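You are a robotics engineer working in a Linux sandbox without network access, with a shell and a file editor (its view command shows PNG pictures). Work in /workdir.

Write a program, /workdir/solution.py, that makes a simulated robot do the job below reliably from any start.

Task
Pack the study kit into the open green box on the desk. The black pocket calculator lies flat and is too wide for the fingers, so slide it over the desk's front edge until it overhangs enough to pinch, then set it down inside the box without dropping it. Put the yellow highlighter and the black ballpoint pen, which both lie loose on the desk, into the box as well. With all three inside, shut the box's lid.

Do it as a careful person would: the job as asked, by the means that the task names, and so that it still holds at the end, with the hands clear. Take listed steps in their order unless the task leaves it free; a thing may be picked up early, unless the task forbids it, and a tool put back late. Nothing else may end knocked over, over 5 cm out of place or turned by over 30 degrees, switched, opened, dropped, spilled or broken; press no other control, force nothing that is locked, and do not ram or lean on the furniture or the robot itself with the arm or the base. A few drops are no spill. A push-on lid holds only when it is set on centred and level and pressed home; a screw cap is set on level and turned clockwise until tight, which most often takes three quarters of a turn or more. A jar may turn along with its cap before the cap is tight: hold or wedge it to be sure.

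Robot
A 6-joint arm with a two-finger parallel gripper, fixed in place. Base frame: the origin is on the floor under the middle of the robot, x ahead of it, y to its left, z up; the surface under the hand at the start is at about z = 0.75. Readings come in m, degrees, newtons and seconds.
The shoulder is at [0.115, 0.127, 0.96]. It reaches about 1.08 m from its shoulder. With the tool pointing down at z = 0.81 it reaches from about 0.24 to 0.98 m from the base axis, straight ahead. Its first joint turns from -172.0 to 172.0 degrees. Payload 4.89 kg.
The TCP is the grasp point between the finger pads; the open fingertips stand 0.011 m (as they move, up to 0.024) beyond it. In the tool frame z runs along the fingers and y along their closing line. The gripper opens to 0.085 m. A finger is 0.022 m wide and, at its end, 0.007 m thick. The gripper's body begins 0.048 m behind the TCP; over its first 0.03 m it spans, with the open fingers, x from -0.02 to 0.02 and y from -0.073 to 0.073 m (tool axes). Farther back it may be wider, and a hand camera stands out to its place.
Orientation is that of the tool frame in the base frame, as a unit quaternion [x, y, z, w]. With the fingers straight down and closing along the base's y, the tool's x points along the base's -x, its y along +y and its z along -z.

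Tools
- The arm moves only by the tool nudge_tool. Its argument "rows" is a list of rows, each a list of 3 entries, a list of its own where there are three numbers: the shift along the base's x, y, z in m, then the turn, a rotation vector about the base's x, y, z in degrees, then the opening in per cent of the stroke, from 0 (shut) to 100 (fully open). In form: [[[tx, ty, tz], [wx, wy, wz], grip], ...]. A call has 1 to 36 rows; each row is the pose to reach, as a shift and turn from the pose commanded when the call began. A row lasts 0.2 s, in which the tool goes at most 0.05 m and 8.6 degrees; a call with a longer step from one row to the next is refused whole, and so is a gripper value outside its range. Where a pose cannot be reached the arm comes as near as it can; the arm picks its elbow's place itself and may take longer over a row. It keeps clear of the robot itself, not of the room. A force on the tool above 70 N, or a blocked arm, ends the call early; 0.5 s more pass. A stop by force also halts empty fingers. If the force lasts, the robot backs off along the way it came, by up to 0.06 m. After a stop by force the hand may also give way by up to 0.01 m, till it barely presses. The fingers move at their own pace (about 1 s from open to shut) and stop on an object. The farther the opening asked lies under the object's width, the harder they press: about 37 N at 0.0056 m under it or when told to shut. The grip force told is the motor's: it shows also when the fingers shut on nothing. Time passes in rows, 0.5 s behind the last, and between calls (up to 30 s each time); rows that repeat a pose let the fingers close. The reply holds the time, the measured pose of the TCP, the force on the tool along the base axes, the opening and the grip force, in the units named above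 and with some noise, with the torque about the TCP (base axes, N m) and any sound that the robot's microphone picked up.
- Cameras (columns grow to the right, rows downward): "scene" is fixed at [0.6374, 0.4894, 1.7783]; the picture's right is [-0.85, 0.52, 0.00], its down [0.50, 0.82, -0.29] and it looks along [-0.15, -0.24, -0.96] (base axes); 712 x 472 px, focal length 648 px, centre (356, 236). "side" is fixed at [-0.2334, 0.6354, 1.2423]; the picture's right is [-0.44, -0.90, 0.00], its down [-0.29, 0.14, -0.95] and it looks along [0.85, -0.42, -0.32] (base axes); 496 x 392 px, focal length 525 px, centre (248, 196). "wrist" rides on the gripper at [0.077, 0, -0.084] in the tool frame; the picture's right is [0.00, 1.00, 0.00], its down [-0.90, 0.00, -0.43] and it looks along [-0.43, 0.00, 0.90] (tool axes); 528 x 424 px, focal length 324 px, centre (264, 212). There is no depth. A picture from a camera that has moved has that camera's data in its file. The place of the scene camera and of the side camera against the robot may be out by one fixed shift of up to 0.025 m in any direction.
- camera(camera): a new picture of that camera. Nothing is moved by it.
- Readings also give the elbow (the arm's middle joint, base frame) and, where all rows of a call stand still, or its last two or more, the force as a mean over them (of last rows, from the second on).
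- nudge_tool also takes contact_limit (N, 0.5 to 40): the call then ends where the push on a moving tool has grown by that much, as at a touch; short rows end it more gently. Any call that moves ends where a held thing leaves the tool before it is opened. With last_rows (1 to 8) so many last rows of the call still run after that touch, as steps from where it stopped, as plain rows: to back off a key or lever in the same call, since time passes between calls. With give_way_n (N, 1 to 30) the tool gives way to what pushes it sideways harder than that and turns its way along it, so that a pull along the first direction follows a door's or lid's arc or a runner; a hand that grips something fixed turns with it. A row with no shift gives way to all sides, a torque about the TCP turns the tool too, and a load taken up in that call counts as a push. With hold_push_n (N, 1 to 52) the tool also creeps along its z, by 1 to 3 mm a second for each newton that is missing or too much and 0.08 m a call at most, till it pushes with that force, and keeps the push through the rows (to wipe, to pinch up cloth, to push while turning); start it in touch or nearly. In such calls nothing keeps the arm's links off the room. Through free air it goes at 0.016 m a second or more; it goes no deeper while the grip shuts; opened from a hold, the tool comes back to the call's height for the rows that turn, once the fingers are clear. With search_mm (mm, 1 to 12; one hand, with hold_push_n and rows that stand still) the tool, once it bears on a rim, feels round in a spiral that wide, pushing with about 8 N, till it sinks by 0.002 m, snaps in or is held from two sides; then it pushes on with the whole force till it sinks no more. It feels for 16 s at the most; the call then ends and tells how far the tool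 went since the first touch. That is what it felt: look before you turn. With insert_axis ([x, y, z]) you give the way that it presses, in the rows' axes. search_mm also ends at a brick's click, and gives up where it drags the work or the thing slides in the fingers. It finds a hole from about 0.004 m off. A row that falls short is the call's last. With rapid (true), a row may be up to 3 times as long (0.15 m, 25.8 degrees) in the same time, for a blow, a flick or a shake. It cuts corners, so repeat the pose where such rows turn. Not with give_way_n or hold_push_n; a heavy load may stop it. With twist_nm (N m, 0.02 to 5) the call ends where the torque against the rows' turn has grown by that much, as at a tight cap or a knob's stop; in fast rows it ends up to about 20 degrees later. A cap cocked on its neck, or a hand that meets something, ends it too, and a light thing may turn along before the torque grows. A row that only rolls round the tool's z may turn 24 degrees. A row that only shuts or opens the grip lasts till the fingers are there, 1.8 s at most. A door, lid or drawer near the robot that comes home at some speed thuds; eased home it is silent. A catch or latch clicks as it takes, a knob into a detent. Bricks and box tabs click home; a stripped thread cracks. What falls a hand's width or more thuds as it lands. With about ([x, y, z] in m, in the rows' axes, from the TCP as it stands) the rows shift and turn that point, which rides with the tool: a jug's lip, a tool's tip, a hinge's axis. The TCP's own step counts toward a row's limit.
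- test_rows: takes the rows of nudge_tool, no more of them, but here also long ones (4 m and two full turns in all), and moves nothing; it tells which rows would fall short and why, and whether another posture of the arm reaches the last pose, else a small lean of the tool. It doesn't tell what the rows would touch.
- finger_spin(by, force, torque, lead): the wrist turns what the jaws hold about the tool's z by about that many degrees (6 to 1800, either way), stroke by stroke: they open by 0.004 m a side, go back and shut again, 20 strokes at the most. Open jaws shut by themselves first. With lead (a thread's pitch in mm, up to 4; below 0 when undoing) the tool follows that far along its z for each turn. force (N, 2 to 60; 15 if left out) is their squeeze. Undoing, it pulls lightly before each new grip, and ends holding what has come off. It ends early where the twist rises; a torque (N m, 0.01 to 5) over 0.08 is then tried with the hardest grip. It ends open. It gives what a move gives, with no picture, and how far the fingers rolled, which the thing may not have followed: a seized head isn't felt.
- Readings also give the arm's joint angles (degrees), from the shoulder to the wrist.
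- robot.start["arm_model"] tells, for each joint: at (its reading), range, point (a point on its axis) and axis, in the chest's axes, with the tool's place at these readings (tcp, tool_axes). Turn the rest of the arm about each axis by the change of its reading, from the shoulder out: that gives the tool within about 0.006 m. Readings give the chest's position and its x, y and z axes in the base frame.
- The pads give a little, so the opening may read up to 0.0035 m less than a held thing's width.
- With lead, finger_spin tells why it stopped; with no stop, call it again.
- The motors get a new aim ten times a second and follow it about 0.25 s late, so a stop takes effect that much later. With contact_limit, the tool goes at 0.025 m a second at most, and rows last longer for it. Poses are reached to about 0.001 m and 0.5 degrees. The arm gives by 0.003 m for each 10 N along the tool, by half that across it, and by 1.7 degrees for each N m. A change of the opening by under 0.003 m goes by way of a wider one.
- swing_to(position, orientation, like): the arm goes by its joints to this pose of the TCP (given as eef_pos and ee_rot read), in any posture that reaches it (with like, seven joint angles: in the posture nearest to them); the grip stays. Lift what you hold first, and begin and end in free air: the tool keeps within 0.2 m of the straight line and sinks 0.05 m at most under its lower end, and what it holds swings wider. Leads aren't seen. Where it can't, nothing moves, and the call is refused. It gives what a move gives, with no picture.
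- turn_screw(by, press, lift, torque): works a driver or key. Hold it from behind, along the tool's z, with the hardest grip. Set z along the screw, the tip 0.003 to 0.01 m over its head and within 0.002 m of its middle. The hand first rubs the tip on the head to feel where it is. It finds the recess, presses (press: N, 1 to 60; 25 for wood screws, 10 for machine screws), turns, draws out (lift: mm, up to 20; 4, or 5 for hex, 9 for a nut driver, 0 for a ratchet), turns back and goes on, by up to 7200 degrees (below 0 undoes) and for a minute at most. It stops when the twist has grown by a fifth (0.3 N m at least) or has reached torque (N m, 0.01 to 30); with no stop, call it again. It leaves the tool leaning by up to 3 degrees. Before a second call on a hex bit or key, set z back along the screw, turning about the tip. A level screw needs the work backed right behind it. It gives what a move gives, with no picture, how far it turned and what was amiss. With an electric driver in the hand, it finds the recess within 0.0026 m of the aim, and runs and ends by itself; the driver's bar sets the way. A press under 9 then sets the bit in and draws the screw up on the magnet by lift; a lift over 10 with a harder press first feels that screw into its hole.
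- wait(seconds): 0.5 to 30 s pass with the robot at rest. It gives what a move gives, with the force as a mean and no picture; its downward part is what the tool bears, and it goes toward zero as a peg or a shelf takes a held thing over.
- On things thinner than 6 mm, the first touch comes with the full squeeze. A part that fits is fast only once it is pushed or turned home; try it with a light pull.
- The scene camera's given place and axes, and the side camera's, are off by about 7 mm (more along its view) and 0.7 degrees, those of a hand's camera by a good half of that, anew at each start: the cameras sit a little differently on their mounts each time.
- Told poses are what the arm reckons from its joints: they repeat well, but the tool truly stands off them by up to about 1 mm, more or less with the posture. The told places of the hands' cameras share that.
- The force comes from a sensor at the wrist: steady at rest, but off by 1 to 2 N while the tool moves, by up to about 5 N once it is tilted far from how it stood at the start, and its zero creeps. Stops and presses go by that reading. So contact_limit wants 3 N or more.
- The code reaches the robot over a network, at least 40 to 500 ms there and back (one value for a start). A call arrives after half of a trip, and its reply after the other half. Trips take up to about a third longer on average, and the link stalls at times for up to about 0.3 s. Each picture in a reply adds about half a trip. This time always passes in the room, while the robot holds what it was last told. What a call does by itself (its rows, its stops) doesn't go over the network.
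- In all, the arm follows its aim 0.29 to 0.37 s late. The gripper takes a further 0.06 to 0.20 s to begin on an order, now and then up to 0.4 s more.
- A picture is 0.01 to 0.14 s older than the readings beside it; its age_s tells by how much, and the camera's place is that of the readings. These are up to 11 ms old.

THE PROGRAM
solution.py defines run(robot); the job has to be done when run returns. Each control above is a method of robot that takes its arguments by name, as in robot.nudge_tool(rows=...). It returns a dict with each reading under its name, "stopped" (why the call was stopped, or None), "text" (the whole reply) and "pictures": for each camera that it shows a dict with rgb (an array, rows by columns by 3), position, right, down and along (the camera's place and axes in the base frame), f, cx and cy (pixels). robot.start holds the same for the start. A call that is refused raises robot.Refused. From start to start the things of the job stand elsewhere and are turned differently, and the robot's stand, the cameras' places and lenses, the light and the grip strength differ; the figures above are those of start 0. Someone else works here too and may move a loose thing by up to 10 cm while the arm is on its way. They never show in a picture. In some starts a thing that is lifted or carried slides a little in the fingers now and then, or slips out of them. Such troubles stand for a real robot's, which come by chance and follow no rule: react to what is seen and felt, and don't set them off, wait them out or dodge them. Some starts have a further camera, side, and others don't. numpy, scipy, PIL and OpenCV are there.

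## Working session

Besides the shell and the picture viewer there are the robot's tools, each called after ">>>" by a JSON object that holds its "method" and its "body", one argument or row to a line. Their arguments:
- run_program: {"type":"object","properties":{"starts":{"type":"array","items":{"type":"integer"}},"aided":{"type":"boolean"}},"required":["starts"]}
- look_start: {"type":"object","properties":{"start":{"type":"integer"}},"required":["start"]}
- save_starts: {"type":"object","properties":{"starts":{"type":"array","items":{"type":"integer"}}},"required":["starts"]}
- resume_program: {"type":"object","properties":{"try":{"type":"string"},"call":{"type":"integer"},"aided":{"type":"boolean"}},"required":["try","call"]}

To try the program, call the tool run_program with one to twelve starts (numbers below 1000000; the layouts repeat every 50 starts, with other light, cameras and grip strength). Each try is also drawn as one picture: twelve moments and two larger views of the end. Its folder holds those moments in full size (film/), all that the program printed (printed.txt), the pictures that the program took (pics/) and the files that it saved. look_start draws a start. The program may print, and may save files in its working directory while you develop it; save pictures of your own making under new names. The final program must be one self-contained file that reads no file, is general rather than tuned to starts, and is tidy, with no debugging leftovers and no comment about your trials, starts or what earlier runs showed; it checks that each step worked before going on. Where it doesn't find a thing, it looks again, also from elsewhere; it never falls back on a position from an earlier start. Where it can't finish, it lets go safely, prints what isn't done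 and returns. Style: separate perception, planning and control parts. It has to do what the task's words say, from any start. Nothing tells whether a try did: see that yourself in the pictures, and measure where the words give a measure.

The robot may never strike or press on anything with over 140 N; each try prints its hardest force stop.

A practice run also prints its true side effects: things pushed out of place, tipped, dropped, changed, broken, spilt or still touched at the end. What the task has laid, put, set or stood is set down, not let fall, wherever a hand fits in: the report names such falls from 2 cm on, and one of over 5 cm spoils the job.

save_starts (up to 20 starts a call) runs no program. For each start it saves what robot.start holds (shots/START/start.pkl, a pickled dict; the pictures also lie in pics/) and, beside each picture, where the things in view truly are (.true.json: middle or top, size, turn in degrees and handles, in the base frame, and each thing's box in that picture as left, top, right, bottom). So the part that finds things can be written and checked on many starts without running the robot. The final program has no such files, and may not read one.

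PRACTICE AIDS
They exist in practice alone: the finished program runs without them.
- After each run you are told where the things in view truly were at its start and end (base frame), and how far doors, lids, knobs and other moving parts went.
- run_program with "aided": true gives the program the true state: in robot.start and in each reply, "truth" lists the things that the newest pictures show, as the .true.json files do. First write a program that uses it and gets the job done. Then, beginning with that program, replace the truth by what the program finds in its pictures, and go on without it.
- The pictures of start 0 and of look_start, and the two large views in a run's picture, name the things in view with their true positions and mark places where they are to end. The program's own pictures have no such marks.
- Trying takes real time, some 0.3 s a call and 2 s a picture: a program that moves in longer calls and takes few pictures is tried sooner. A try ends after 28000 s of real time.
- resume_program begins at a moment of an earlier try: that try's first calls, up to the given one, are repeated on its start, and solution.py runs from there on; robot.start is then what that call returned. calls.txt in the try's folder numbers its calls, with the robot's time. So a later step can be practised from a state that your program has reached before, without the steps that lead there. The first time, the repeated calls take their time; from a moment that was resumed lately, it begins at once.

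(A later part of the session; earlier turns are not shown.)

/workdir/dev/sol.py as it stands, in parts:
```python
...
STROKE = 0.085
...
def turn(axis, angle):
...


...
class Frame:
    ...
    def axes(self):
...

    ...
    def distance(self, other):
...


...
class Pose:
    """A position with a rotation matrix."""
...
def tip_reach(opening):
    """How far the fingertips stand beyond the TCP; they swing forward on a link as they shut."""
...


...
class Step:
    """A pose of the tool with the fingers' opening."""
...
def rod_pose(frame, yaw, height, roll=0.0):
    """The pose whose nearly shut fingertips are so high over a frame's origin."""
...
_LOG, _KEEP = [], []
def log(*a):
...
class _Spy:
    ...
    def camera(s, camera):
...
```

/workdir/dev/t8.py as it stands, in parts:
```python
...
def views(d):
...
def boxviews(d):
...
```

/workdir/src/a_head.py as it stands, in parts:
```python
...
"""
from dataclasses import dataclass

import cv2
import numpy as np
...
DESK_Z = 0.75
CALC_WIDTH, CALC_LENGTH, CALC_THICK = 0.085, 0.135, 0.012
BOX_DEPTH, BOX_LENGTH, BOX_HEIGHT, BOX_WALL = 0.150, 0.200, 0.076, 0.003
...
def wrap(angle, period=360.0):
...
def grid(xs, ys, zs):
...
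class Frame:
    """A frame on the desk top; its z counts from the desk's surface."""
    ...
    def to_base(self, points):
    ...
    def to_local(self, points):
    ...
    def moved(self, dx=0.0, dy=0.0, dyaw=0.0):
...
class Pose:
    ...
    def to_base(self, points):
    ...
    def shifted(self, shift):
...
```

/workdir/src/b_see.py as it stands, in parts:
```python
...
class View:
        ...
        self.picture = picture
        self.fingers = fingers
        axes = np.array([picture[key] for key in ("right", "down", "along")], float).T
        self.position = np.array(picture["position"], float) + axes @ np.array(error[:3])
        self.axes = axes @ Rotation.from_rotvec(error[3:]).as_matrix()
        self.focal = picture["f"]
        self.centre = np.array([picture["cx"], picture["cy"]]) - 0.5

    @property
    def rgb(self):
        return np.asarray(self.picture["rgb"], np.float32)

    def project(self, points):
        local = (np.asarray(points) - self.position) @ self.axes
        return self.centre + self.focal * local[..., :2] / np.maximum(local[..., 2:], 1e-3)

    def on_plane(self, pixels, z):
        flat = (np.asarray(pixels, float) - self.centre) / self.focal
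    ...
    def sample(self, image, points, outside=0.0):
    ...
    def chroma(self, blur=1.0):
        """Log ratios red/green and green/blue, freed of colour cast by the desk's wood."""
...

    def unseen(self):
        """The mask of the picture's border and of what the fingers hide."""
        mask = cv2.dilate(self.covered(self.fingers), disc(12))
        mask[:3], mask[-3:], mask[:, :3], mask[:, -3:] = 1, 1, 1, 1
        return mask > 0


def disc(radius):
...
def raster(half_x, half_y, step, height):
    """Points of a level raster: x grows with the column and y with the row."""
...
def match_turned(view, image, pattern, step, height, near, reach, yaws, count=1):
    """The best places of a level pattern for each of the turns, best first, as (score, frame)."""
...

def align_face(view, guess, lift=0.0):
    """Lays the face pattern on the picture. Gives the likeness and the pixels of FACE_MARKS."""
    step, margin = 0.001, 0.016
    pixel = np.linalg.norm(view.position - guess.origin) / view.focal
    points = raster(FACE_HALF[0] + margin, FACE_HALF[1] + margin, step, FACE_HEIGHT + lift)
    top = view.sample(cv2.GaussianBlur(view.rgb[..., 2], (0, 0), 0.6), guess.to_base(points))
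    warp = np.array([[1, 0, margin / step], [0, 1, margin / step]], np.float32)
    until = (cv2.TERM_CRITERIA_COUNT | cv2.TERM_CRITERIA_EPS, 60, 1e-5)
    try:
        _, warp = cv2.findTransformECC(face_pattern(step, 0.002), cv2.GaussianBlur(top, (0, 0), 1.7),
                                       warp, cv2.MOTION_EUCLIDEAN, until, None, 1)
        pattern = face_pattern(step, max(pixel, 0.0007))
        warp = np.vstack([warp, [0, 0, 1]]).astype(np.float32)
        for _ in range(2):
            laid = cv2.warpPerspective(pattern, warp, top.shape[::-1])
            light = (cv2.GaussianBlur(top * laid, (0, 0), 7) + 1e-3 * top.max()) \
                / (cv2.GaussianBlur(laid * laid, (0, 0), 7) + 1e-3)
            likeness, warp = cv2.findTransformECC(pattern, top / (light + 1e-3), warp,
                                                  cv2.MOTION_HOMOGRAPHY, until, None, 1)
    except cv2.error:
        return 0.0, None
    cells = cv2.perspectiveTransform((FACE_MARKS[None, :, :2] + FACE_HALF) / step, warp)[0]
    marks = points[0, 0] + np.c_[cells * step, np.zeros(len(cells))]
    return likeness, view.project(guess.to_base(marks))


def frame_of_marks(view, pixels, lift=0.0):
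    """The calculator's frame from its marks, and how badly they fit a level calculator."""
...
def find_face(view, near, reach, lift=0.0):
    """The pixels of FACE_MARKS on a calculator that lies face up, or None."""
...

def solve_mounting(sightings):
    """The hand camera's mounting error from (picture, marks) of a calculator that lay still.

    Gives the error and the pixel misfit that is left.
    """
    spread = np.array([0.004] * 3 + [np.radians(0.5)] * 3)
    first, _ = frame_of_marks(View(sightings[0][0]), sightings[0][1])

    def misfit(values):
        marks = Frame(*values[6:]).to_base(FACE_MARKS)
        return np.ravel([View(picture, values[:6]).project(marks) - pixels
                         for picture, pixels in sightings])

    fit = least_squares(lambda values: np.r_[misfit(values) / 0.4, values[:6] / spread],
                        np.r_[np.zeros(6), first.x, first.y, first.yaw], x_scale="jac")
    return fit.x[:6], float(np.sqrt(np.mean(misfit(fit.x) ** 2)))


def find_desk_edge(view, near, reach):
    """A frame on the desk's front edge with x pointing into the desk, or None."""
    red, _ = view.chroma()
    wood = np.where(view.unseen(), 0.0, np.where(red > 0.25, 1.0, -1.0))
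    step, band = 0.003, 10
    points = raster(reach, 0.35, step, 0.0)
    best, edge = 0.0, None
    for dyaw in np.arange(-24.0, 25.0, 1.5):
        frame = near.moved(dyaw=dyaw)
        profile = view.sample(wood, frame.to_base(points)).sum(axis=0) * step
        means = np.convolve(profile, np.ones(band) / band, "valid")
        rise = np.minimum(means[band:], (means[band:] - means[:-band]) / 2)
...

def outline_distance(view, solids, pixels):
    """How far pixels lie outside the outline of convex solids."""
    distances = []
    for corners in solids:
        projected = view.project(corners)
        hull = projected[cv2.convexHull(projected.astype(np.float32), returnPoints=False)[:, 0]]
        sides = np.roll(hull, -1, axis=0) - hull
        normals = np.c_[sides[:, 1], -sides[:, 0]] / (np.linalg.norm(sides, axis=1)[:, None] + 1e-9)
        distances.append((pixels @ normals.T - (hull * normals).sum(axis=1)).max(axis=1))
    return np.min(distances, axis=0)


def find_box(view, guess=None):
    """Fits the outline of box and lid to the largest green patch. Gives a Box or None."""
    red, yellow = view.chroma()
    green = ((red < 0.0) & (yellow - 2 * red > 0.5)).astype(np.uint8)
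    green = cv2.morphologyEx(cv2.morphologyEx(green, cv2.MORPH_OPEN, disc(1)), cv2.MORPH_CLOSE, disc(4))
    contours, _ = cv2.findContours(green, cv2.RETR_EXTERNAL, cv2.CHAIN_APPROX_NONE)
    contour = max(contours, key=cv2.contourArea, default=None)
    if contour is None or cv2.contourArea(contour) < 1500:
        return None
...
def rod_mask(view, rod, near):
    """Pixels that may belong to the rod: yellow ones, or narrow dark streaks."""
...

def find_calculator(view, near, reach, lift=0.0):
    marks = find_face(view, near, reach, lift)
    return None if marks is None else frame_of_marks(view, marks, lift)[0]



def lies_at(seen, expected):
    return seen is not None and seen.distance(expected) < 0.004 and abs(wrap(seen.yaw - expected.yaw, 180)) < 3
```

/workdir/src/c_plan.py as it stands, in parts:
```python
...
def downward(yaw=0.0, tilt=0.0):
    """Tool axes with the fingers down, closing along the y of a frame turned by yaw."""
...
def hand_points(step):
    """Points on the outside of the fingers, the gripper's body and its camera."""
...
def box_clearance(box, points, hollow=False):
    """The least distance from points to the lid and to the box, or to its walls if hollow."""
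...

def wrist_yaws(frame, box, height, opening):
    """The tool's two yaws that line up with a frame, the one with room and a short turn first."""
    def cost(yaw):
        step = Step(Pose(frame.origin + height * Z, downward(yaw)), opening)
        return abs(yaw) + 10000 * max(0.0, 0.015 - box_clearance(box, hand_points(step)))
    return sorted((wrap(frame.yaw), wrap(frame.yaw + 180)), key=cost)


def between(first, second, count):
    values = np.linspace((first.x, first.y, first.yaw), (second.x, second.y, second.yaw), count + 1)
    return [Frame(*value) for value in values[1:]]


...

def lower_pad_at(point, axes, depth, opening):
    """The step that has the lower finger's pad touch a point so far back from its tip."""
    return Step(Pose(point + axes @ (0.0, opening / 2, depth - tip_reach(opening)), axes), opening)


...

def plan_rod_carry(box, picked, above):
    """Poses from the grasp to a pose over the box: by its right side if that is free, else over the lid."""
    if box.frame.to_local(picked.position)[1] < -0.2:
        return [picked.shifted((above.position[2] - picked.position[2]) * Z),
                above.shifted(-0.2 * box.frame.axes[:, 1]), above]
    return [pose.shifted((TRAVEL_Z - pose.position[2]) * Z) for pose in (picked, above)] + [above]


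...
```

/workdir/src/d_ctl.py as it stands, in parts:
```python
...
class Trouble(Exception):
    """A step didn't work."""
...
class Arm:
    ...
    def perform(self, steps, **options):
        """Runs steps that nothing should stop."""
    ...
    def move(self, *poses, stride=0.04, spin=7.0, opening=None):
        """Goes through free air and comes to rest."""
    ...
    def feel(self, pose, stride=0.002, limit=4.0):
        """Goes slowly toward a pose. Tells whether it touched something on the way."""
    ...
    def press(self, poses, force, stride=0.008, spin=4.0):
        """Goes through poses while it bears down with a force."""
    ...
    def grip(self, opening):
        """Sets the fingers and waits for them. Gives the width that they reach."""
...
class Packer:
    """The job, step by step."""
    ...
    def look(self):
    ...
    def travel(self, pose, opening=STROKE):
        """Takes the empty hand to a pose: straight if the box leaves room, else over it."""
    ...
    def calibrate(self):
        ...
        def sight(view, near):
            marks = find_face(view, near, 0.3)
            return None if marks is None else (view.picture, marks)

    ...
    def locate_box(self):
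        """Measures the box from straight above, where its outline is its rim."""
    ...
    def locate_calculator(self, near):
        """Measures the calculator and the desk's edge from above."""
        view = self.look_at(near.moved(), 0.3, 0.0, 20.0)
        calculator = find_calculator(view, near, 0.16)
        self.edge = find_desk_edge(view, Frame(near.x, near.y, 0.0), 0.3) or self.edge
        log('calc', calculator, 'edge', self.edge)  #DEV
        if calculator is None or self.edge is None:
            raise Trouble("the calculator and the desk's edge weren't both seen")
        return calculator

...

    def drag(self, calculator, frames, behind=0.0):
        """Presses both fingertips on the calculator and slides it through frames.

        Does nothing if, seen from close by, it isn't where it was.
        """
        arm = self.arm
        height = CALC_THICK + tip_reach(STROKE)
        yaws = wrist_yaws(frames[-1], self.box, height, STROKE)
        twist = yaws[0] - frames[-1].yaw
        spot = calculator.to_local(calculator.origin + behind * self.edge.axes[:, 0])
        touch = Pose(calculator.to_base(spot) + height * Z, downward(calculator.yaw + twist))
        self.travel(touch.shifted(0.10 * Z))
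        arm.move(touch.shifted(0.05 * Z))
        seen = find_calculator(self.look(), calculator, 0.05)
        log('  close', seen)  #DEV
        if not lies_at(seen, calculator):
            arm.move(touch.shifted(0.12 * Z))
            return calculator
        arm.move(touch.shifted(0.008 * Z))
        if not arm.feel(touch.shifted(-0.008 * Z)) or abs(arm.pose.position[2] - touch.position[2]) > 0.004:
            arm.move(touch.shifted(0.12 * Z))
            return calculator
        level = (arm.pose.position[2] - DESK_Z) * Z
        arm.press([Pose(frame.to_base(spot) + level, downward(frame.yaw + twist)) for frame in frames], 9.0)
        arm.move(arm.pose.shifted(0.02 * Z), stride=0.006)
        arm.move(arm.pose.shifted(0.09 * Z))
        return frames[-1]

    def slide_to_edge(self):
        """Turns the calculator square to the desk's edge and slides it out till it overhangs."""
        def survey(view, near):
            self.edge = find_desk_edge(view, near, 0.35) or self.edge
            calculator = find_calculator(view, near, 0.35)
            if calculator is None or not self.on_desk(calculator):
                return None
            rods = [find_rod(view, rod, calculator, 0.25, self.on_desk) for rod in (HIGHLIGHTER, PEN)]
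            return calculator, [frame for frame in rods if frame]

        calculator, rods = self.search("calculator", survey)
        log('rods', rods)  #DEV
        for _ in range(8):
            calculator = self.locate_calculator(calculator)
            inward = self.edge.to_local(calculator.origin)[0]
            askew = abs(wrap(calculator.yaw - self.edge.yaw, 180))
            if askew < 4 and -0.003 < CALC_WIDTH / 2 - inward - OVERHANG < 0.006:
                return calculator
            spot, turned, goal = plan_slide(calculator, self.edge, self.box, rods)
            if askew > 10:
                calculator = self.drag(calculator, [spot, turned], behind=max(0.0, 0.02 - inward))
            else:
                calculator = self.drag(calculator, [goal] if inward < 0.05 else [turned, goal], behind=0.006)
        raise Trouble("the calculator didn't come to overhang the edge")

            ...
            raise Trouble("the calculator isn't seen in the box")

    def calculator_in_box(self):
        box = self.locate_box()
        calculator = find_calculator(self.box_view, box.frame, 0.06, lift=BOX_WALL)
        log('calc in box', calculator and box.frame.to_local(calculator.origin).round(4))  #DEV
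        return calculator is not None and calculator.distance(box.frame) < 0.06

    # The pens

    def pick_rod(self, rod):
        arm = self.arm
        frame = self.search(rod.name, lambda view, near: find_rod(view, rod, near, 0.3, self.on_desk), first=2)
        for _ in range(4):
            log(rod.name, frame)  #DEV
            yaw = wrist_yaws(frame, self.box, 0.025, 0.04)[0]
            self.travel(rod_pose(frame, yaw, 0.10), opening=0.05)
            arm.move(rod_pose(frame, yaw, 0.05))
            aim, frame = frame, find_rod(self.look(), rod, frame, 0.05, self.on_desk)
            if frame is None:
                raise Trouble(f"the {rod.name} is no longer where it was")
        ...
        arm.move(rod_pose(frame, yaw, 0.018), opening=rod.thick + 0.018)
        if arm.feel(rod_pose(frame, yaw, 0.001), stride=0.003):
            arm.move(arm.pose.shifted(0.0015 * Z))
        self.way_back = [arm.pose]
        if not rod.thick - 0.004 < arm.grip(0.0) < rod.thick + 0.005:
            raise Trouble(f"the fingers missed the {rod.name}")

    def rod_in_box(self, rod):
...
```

View /workdir/dev/m1.png

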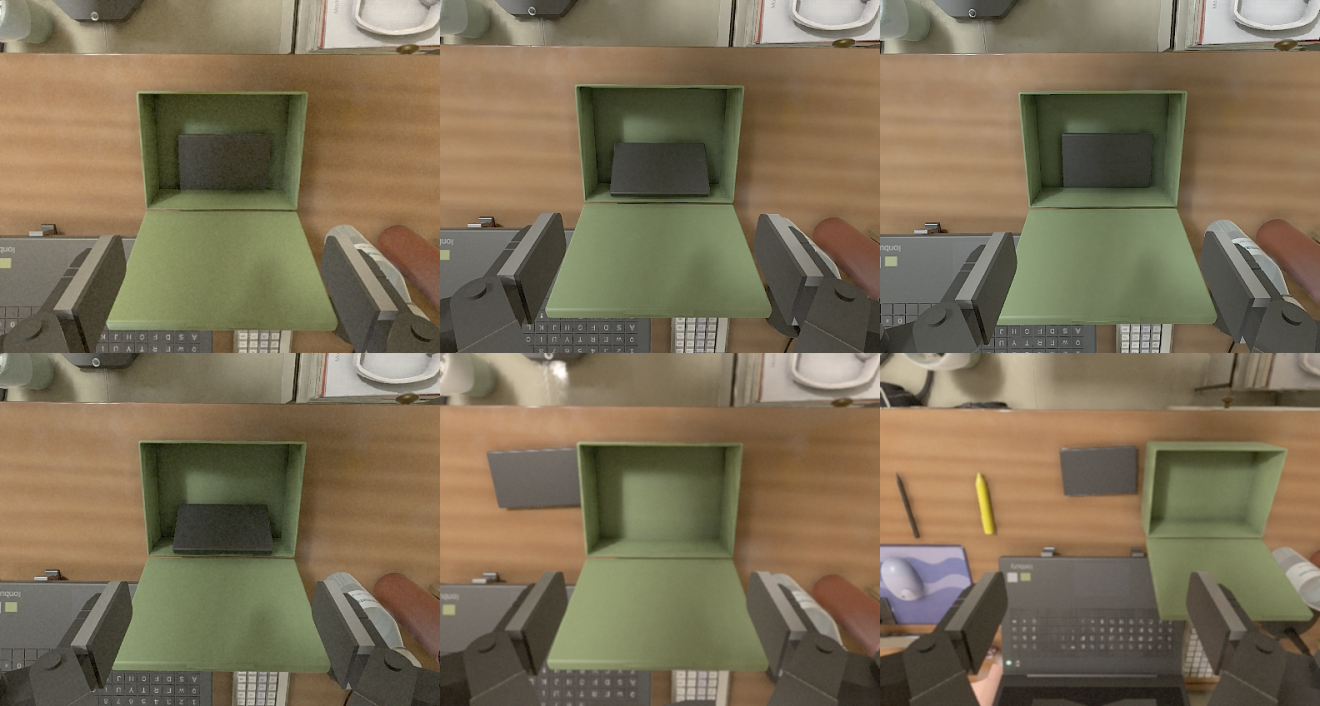

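```bash
cd /workdir && python3 - <<'E'
p='src/b_see.py'; s=open(p).read()

# face alignment ignores what the fingers hide
s=s.replace('''    warp = np.array([[1, 0, margin / step], [0, 1, margin / step]], np.float32)
''','''    seen = (view.sample(view.unseen, guess.to_base(points), 1.0) == 0).astype(np.uint8)
    warp = np.array([[1, 0, margin / step], [0, 1, margin / step]], np.float32)
''')
s=s.replace("warp, cv2.MOTION_EUCLIDEAN, until, None, 1)","warp, cv2.MOTION_EUCLIDEAN, until, seen, 1)")
s=s.replace("cv2.MOTION_HOMOGRAPHY, until, None, 1)","cv2.MOTION_HOMOGRAPHY, until, seen, 1)")
s=s.replace("laid = cv2.warpPerspective(pattern, warp, top.shape[::-1])","laid = cv2.warpPerspective(pattern, warp, top.shape[::-1]) * seen")
s=s.replace("    def unseen(self):","    @cached_property\n    def unseen(self):").replace("view.unseen()","view.unseen")
s=s.replace("    @property\n    def rgb(self):","    @cached_property\n    def rgb(self):")

i=s.index('def find_calculator('); j=s.index('def lies_at(')
tail=s[j:]; s=s[:i]
k=s.index('def outline_distance('); l=s.index('def find_box(')
od=s[k:l]; s=s[:k]+s[l:]
new=od+'''def find_back(view, near, reach, edge):
    """The frame of a calculator that lies face down, a grey slab on the desk's wood, or None."""
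    red, yellow = view.chroma()
    ground = view.on_plane(np.moveaxis(np.indices(red.shape)[::-1], 0, -1), DESK_Z)
    usable = ~view.unseen & (edge.to_local(ground)[..., 0] > 0.005) & (yellow - 2 * red < 0.4)
    wood, grey = usable & (red > 0.24), usable & (red <= 0.24)
    step, half = 0.003, np.array([CALC_WIDTH / 2, CALC_LENGTH / 2, 1.0])
    slab = (abs(raster(*(half[:2] + 0.012), step, 0.0)) < half).all(axis=-1).astype(np.float32)
    score, frame = match_turned(view, grey.astype(np.float32) - wood, slab, step, CALC_THICK / 2,
                                near, reach, near.yaw + np.arange(-90.0, 90.0, 3.0))[0]
    corners = grid((-half[0], half[0]), (-half[1], half[1]), (0.002, CALC_THICK - 0.002))
    pixel = np.linalg.norm(view.position - frame.origin) / view.focal

    def misfit(values, outline):
        return pixel * outline_distance(view, [frame.moved(*values).to_base(corners)], outline)

    outline = np.argwhere(grey & (cv2.dilate(wood.astype(np.uint8), disc(1)) > 0))[:, ::-1]
    outline = outline[abs(misfit((), outline)) < 0.01]
    if score < 0.6 or len(outline) * pixel < 0.15:
        return None
    fit = least_squares(misfit, np.zeros(3), args=(outline,), loss="soft_l1", f_scale=0.002,
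                        x_scale=[0.001, 0.001, 1.0])
    global DBG;DBG=(score,np.median(abs(fit.fun)),np.median(fit.fun))  #DEV
    return frame.moved(*fit.x) if np.median(abs(fit.fun)) < 0.002 + pixel else None


def find_calculator(view, near, reach, edge):
    """The frame of the calculator on the desk, or None."""
    marks = find_face(view, near, reach)
    if marks is not None:
        return frame_of_marks(view, marks)[0]
    return edge and find_back(view, near, reach, edge)


'''+tail.rstrip()+'\n\n\n'
s=s.replace('def solve_mounting(',new+'def solve_mounting(')
s+='''def calculator_in_box(view, box):
    """Whether something grey of about the calculator's size lies on the box's green floor."""
    step = 0.002
    red, yellow = view.chroma(2.0)
    points = raster(BOX_DEPTH / 2 - BOX_WALL, BOX_LENGTH / 2 - BOX_WALL, step, BOX_HEIGHT / 2)
    green = view.sample(yellow - 2 * red, box.frame.to_base(points))
    share = (green < 0.5 * np.percentile(green, 75)).sum() * step ** 2 / (CALC_WIDTH * CALC_LENGTH)
    log('   grey share', share)  #DEV
    return share > 0.4


def held_by_middle(view, rod, frame):
    """Whether the end of a rod, gripped at a frame, lies half its length from there toward the camera."""
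    points = raster(rod.length / 2 + 0.02, rod.thick / 2, 0.001, rod.thick / 2)
    beyond_end = -points[0, :, 0] - rod.length / 2
    covered = view.sample(rod_mask(view, rod, frame), frame.to_base(points)).mean(axis=0) > 0.3
    log('NOTE mid %.2f/%.2f' % (covered[abs(beyond_end + 0.03) < 0.01].mean(), covered[beyond_end > 0.012].mean()))  #DEV
    return covered[abs(beyond_end + 0.03) < 0.01].mean() > 0.5 > covered[beyond_end > 0.012].mean()


'''
s=s.replace(", lift=0.0","").replace(" + lift","").replace(", lift)",")")
open(p,'w').write(s)
p='src/a_head.py'; s=open(p).read()
s=s.replace("from dataclasses import dataclass\n","from dataclasses import dataclass\nfrom functools import cached_property\n")
open(p,'w').write(s)

p='src/d_ctl.py'; s=open(p).read()
s=s.replace('''        calculator = find_calculator(view, near, 0.16)
        self.edge = find_desk_edge(view, Frame(near.x, near.y, 0.0), 0.3) or self.edge
''','''        self.edge = find_desk_edge(view, Frame(near.x, near.y, 0.0), 0.3) or self.edge
        calculator = find_calculator(view, near, 0.16, self.edge)
''').replace("near.moved(), 0.3","near, 0.3")
s=s.replace("find_calculator(view, near, 0.35)","find_calculator(view, near, 0.35, self.edge)")
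i=s.index("        arm.move(touch.shifted(0.05 * Z))"); j=s.index("        level = (arm.pose")
s=s[:i]+'''        arm.move(touch.shifted(0.018 * Z))
        touched = arm.feel(touch.shifted(-0.006 * Z), stride=0.003)
        seen = find_calculator(self.look(), calculator, 0.05, self.edge)
        log('  close', seen)  #DEV
        if not touched or not lies_at(seen, calculator):
            arm.move(touch.shifted(0.12 * Z))
            return calculator
'''+s[j:]
s=s.replace("Does nothing if, seen from close by, it isn't where it was.","Does nothing if, at the touch, it isn't seen where it was.")
s=s.replace("seen = find_calculator(self.look(), calculator, 0.05)\n","seen = find_calculator(self.look(), calculator, 0.05, self.edge)\n")
i=s.index("        box = self.locate_box()\n        calculator = find_calculator(self.box_view"); j=s.index("    # The pens")
s=s[:i]+'''        self.locate_box()
        return calculator_in_box(self.box_view, self.box)

'''+s[j:]
s=s.replace('''        if arm.feel(rod_pose(frame, yaw, 0.001), stride=0.003):
            arm.move(arm.pose.shifted(0.0015 * Z))
''','''        if not arm.feel(rod_pose(frame, yaw, 0.003), stride=0.003, limit=3.0):
            arm.feel(rod_pose(frame, yaw, -0.004), stride=0.001, limit=3.0)
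        log('NOTE touch %.1f' % (1000 * (arm.pose.position[2] - rod_pose(frame, yaw, 0.0).position[2])))  #DEV
        arm.perform([Step(arm.pose.shifted(0.0007 * Z), arm.opening)])
''')
s=s.replace('''        if not rod.thick - 0.004 < arm.grip(0.0) < rod.thick + 0.005:
            raise Trouble(f"the fingers missed the {rod.name}")
''','''        if not rod.thick - 0.003 < arm.grip(0.0) < rod.thick + 0.006:
            raise Trouble(f"the fingers missed the {rod.name}")
        if not held_by_middle(self.look(), rod, Frame(frame.x, frame.y, yaw)):
            raise Trouble(f"the fingers missed the middle of the {rod.name}")
''')
open(p,'w').write(s)
E
sh dev/build.sh; cat > dev/t10.py <<'E'
from t8 import *
from multiprocessing import Pool
def job(d):
    V=views(d); L=open(d+'/log.txt').read().split('\n'); out=[]; edge=None
    for z,a,b in zip(L,L[1:],L[2:]):
        if (b.startswith('calc F') or 'flipped F' in b or (b.startswith('  close F') and not any(o[0]=='f' for o in out))) and a.startswith('  pic'):
            n=[float(x) for x in re.findall(r'=\(?(-?[\d.e-]+)\)?',b)]
            if b.startswith('calc'): edge=Frame(*n[3:6])
            c=Frame(*n[:3]); sol.DBG=(0,0,0); f=find_back(V[int(a.split()[1])],c.moved(0.01,0.01,20),0.1,edge)
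            k='c' if b[0]=='c' else 'f' if 'flip' in b else 'n'
            out.append((k,)+((np.nan,)*3 if f is None else ((f.x-c.x)*1e3,(f.y-c.y)*1e3,wrap(f.yaw-c.yaw,180)))+(sol.DBG[0],sol.DBG[1]*1e3,sol.DBG[2]*1e3,d[-14:]))
    B=boxviews(d); sh=[]
    for b in B[:2]:
        calculator_in_box(*b); sh.append(float(sol._LOG[-1].split()[-1]))
    return out,sh
if __name__=='__main__':
    R=Pool(8).map(job,sorted(sum([glob.glob(f'/workdir/runs/{a}*') for a in sys.argv[1:]],[])))
    np.set_printoptions(precision=2,suppress=True,linewidth=200)
    for k in 'cnf':
        A=np.array([o[1:-1] for r in R for o in r[0] if o[0]==k]); print(k,len(A),'fail',np.isnan(A[:,0]).sum()); print(np.nanpercentile(A,[0,10,50,90,100],axis=0))
    print(np.array([r[1] for r in R]).T)
E
cd dev; nproc; time python3 t10.py 007 009 010 011
```

```text
2
c 115 fail 0
[[-2.05 -1.39 -0.92  0.68  0.15 -1.37]
 [-1.01 -0.61 -0.51  0.69  0.32 -1.03]
 [-0.42  0.35 -0.15  0.93  0.66 -0.59]
 [ 0.27  1.21  0.21  0.98  1.06 -0.12]
 [ 0.79  1.71  0.75  1.    1.37  0.05]]
n 79 fail 4
[[-2.43 -2.72 -1.29  0.    0.   -1.14]
 [-0.96 -0.69 -0.54  0.83  0.25 -0.78]
 [ 0.9   0.81 -0.01  0.9   0.46 -0.32]
 [ 1.37  1.53  0.36  0.92  0.84  0.  ]
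 [ 2.43  1.83  0.87  0.93  1.41  0.25]]
f 38 fail 0
[[-2.2  -3.38 -0.56  0.7   0.02 -0.3 ]
 [-1.76 -1.36 -0.42  0.71  0.07 -0.22]
 [-1.34 -0.3   0.01  0.72  0.27 -0.12]
 [-0.84  0.99  0.4   0.73  0.59  0.01]
 [ 0.81  1.17  1.8   0.75  1.73  0.08]]
[[0.   0.   0.   0.   0.   0.   0.   0.   0.   0.   0.   0.   0.   0.   0.   0.   0.   0.   0.   0.   0.   0.   0.   0.   0.   0.   0.   0.   0.   0.   0.   0.   0.   0.   0.   0.   0.   0.  ]
 [0.76 0.76 0.75 0.77 0.75 0.78 0.78 0.78 0.79 0.75 0.74 0.78 0.76 0.79 0.79 0.77 0.78 0.79 0.75 0.77 0.74 0.77 0.78 0.79 0.75 0.79 0.78 0.79 0.79 0.78 0.   0.79 0.83 0.79 0.83 0.   0.   0.64]]
real	0m26.664s
user	0m46.397s
sys	0m4.865s
```

```bash
cd /workdir && python3 - <<'E'
p='src/b_see.py'; s=open(p).read()
s=s.replace('''    global DBG;DBG=(score,np.median(abs(fit.fun)),np.median(fit.fun))  #DEV
    return frame.moved(*fit.x) if np.median(abs(fit.fun)) < 0.002 + pixel else None
''','''    beyond = misfit(fit.x, np.argwhere(grey)[:, ::-1])
    joined = ((beyond > 0.006) & (beyond < 0.012)).sum() * pixel ** 2 / 0.006
    global DBG;DBG=(score,np.median(abs(fit.fun)),joined)  #DEV
    return frame.moved(*fit.x) if np.median(abs(fit.fun)) < 0.002 + pixel and joined < 0.06 else None
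''')
open(p,'w').write(s)

p='src/c_plan.py'; s=open(p).read()
i=s.index('def wrist_yaws('); j=s.index('def between(')
s=s[:i]+'''def tightness(box, pose, opening):
    """By how much the hand comes nearer to the box than it should."""
    return max(0.0, 0.012 - box_clearance(box, hand_points(Step(pose, opening))))


'''+s[j:]
s=s.replace('''def lower_pad_at(''','''def plan_drag(frames, edge, box):
    """A pose for each of the calculator's frames, with both open fingertips at one spot on its top."""
    height = CALC_THICK + tip_reach(STROKE)
    behind = frames[-1].to_local(frames[-1].origin + 0.006 * edge.axes[:, 0])

    def poses(twist, along):
        return [Pose(frame.to_base(behind + (0.0, along, height)), downward(frame.yaw + twist)) for frame in frames]

    def cost(choice):
        twist, along = choice
        return (abs(wrap(frames[-1].yaw + twist)) + 100 * abs(along)
                + 20000 * max(tightness(box, pose, STROKE) for pose in poses(twist, along)))

    return poses(*min(((twist, along) for twist in (0.0, 180.0) for along in (0.0, -0.012, 0.012)), key=cost))


def lower_pad_at(''')
s=s.replace('''def plan_rod_carry(''','''def plan_rod_yaw(frame, box):
    """Of the hand's two yaws that line up with a rod, the one with room and a short turn."""
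    return min((wrap(frame.yaw), wrap(frame.yaw + 180)),
               key=lambda yaw: abs(yaw) + 20000 * tightness(box, rod_pose(frame, yaw, 0.0), 0.04))


def plan_rod_carry(''')
open(p,'w').write(s)

p='src/d_ctl.py'; s=open(p).read()
i=s.index("    def drag("); j=s.index("    def slide_to_edge(")
s=s[:i]+'''    def drag(self, calculator, *frames):
        """Presses both fingertips on the calculator and slides it through frames.

        Does nothing if, at the touch, it isn't where it was. Gives where it should now lie.
        """
        arm = self.arm
        touch, *way = plan_drag([calculator, *frames], self.edge, self.box)
        self.travel(touch.shifted(0.10 * Z))
        arm.move(touch.shifted(0.022 * Z))
        touched = arm.feel(touch.shifted(-0.006 * Z), stride=0.003)
        early = arm.pose.position[2] - touch.position[2]
        seen = find_calculator(self.look(), calculator, 0.05, self.edge)
        log('  close', seen)  #DEV
        log('NOTE press %.1f' % (1000 * early), seen and '%.1f/%.1f' % (1000 * seen.distance(calculator), wrap(seen.yaw - calculator.yaw, 180)), np.round(DBG, 2))  #DEV
        if not (touched and early < 0.005 and lies_at(seen, calculator)):
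            arm.move(touch.shifted(0.12 * Z))
            return calculator
        arm.press([pose.shifted(early * Z) for pose in way], 9.0)
        arm.move(arm.pose.shifted(0.02 * Z), stride=0.006)
        arm.move(arm.pose.shifted(0.09 * Z))
        return frames[-1]

'''+s[j:]
s=s.replace('''            if askew > 10:
                calculator = self.drag(calculator, [spot, turned], behind=max(0.0, 0.02 - inward))
            else:
                calculator = self.drag(calculator, [goal] if inward < 0.05 else [turned, goal], behind=0.006)
''','''            way = [spot, turned] if askew > 10 else [turned, goal] if inward > 0.05 else [goal]
            calculator = self.drag(calculator, *way)
''')
s=s.replace("yaw = wrist_yaws(frame, self.box, 0.025, 0.04)[0]","yaw = plan_rod_yaw(frame, self.box)")
open(p,'w').write(s)
E
sh dev/build.sh; cd dev; python3 t10.py 007 009 | head -18; cat > t11.py <<'E'
from t8 import *
for s,ex in ((29,.43),(30,.43),(31,.43),(33,.48),(37,.43),(36,.48)):
    d=f'/workdir/runs/011_start{s}'; V=views(d); B=boxviews(d)
    k=[i for i,v in enumerate(V) if np.allclose(v.position,B[1][0].position)][0]; out=[]
    for v,(x,y,_) in zip(V[k+1:k+6],Packer.LOOKOUTS):
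        sol.DBG=(0,0,0); f=find_back(v,Frame(x,y,0),0.35,Frame(ex,0.2,0)); out.append((f and (round(float(f.x),3),round(float(f.y),3),round(f.yaw)),round(float(sol.DBG[0]),2),round(float(sol.DBG[2]),2)))
    print(s,out)
E
python3 t11.py
```

```text
c 55 fail 0
[[-2.05 -1.39 -0.92  0.68  0.15  0.  ]
 [-0.97 -0.7  -0.44  0.68  0.3   0.  ]
 [-0.37  0.25 -0.15  0.93  0.69  0.  ]
 [ 0.2   1.14  0.21  0.98  1.   20.83]
 [ 0.79  1.36  0.6   1.    1.17 50.96]]
n 36 fail 2
[[-2.33 -1.55 -1.26  0.76  0.24  0.  ]
 [-0.82 -0.34 -0.54  0.84  0.31  0.  ]
 [ 0.86  0.4  -0.03  0.9   0.44  0.  ]
 [ 1.13  1.53  0.26  0.92  0.96  8.5 ]
 [ 2.43  1.79  0.48  0.92  1.24 91.36]]
f 18 fail 0
[[-1.8  -1.49 -0.53  0.7   0.02  0.  ]
 [-1.76 -1.07 -0.47  0.71  0.14  0.  ]
 [-1.2   0.03  0.06  0.72  0.27  0.  ]
 [-0.62  1.04  0.76  0.73  0.48  0.  ]
 [ 0.81  1.17  1.8   0.75  0.59  0.  ]]
29 [(None, 0.0, 0.0), (None, 0.0, 0.0), (None, 0.65, 0.24), (None, 0.69, 0.22), (None, 0.63, 0.23)]
30 [(None, 0.0, 0.0), (None, 0.0, 0.0), (None, 0.64, 0.24), (None, 0.73, 0.17), (None, 0.64, 0.23)]
31 [(None, 0.0, 0.0), (None, 0.0, 0.0), (None, 0.64, 0.25), (None, 0.69, 0.26), (None, 0.64, 0.24)]
33 [(None, 0.65, 0.25), (None, 0.0, 0.0), (None, 0.64, 0.24), (None, 0.0, 0.0), (None, 0.63, 0.24)]
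37 [(None, 0.0, 0.0), (None, 0.62, 0.13), (None, 0.64, 0.23), (None, 0.69, 0.25), (None, 0.64, 0.24)]
36 [((0.583, 0.221, 3), 0.94, 0.02), ((0.582, 0.222, 3), 0.9, 0.01), ((0.583, 0.224, 3), 0.92, 0.03), ((0.583, 0.222, 3), 0.93, 0.05), ((0.583, 0.221, 3), 0.96, 0.02)]
```

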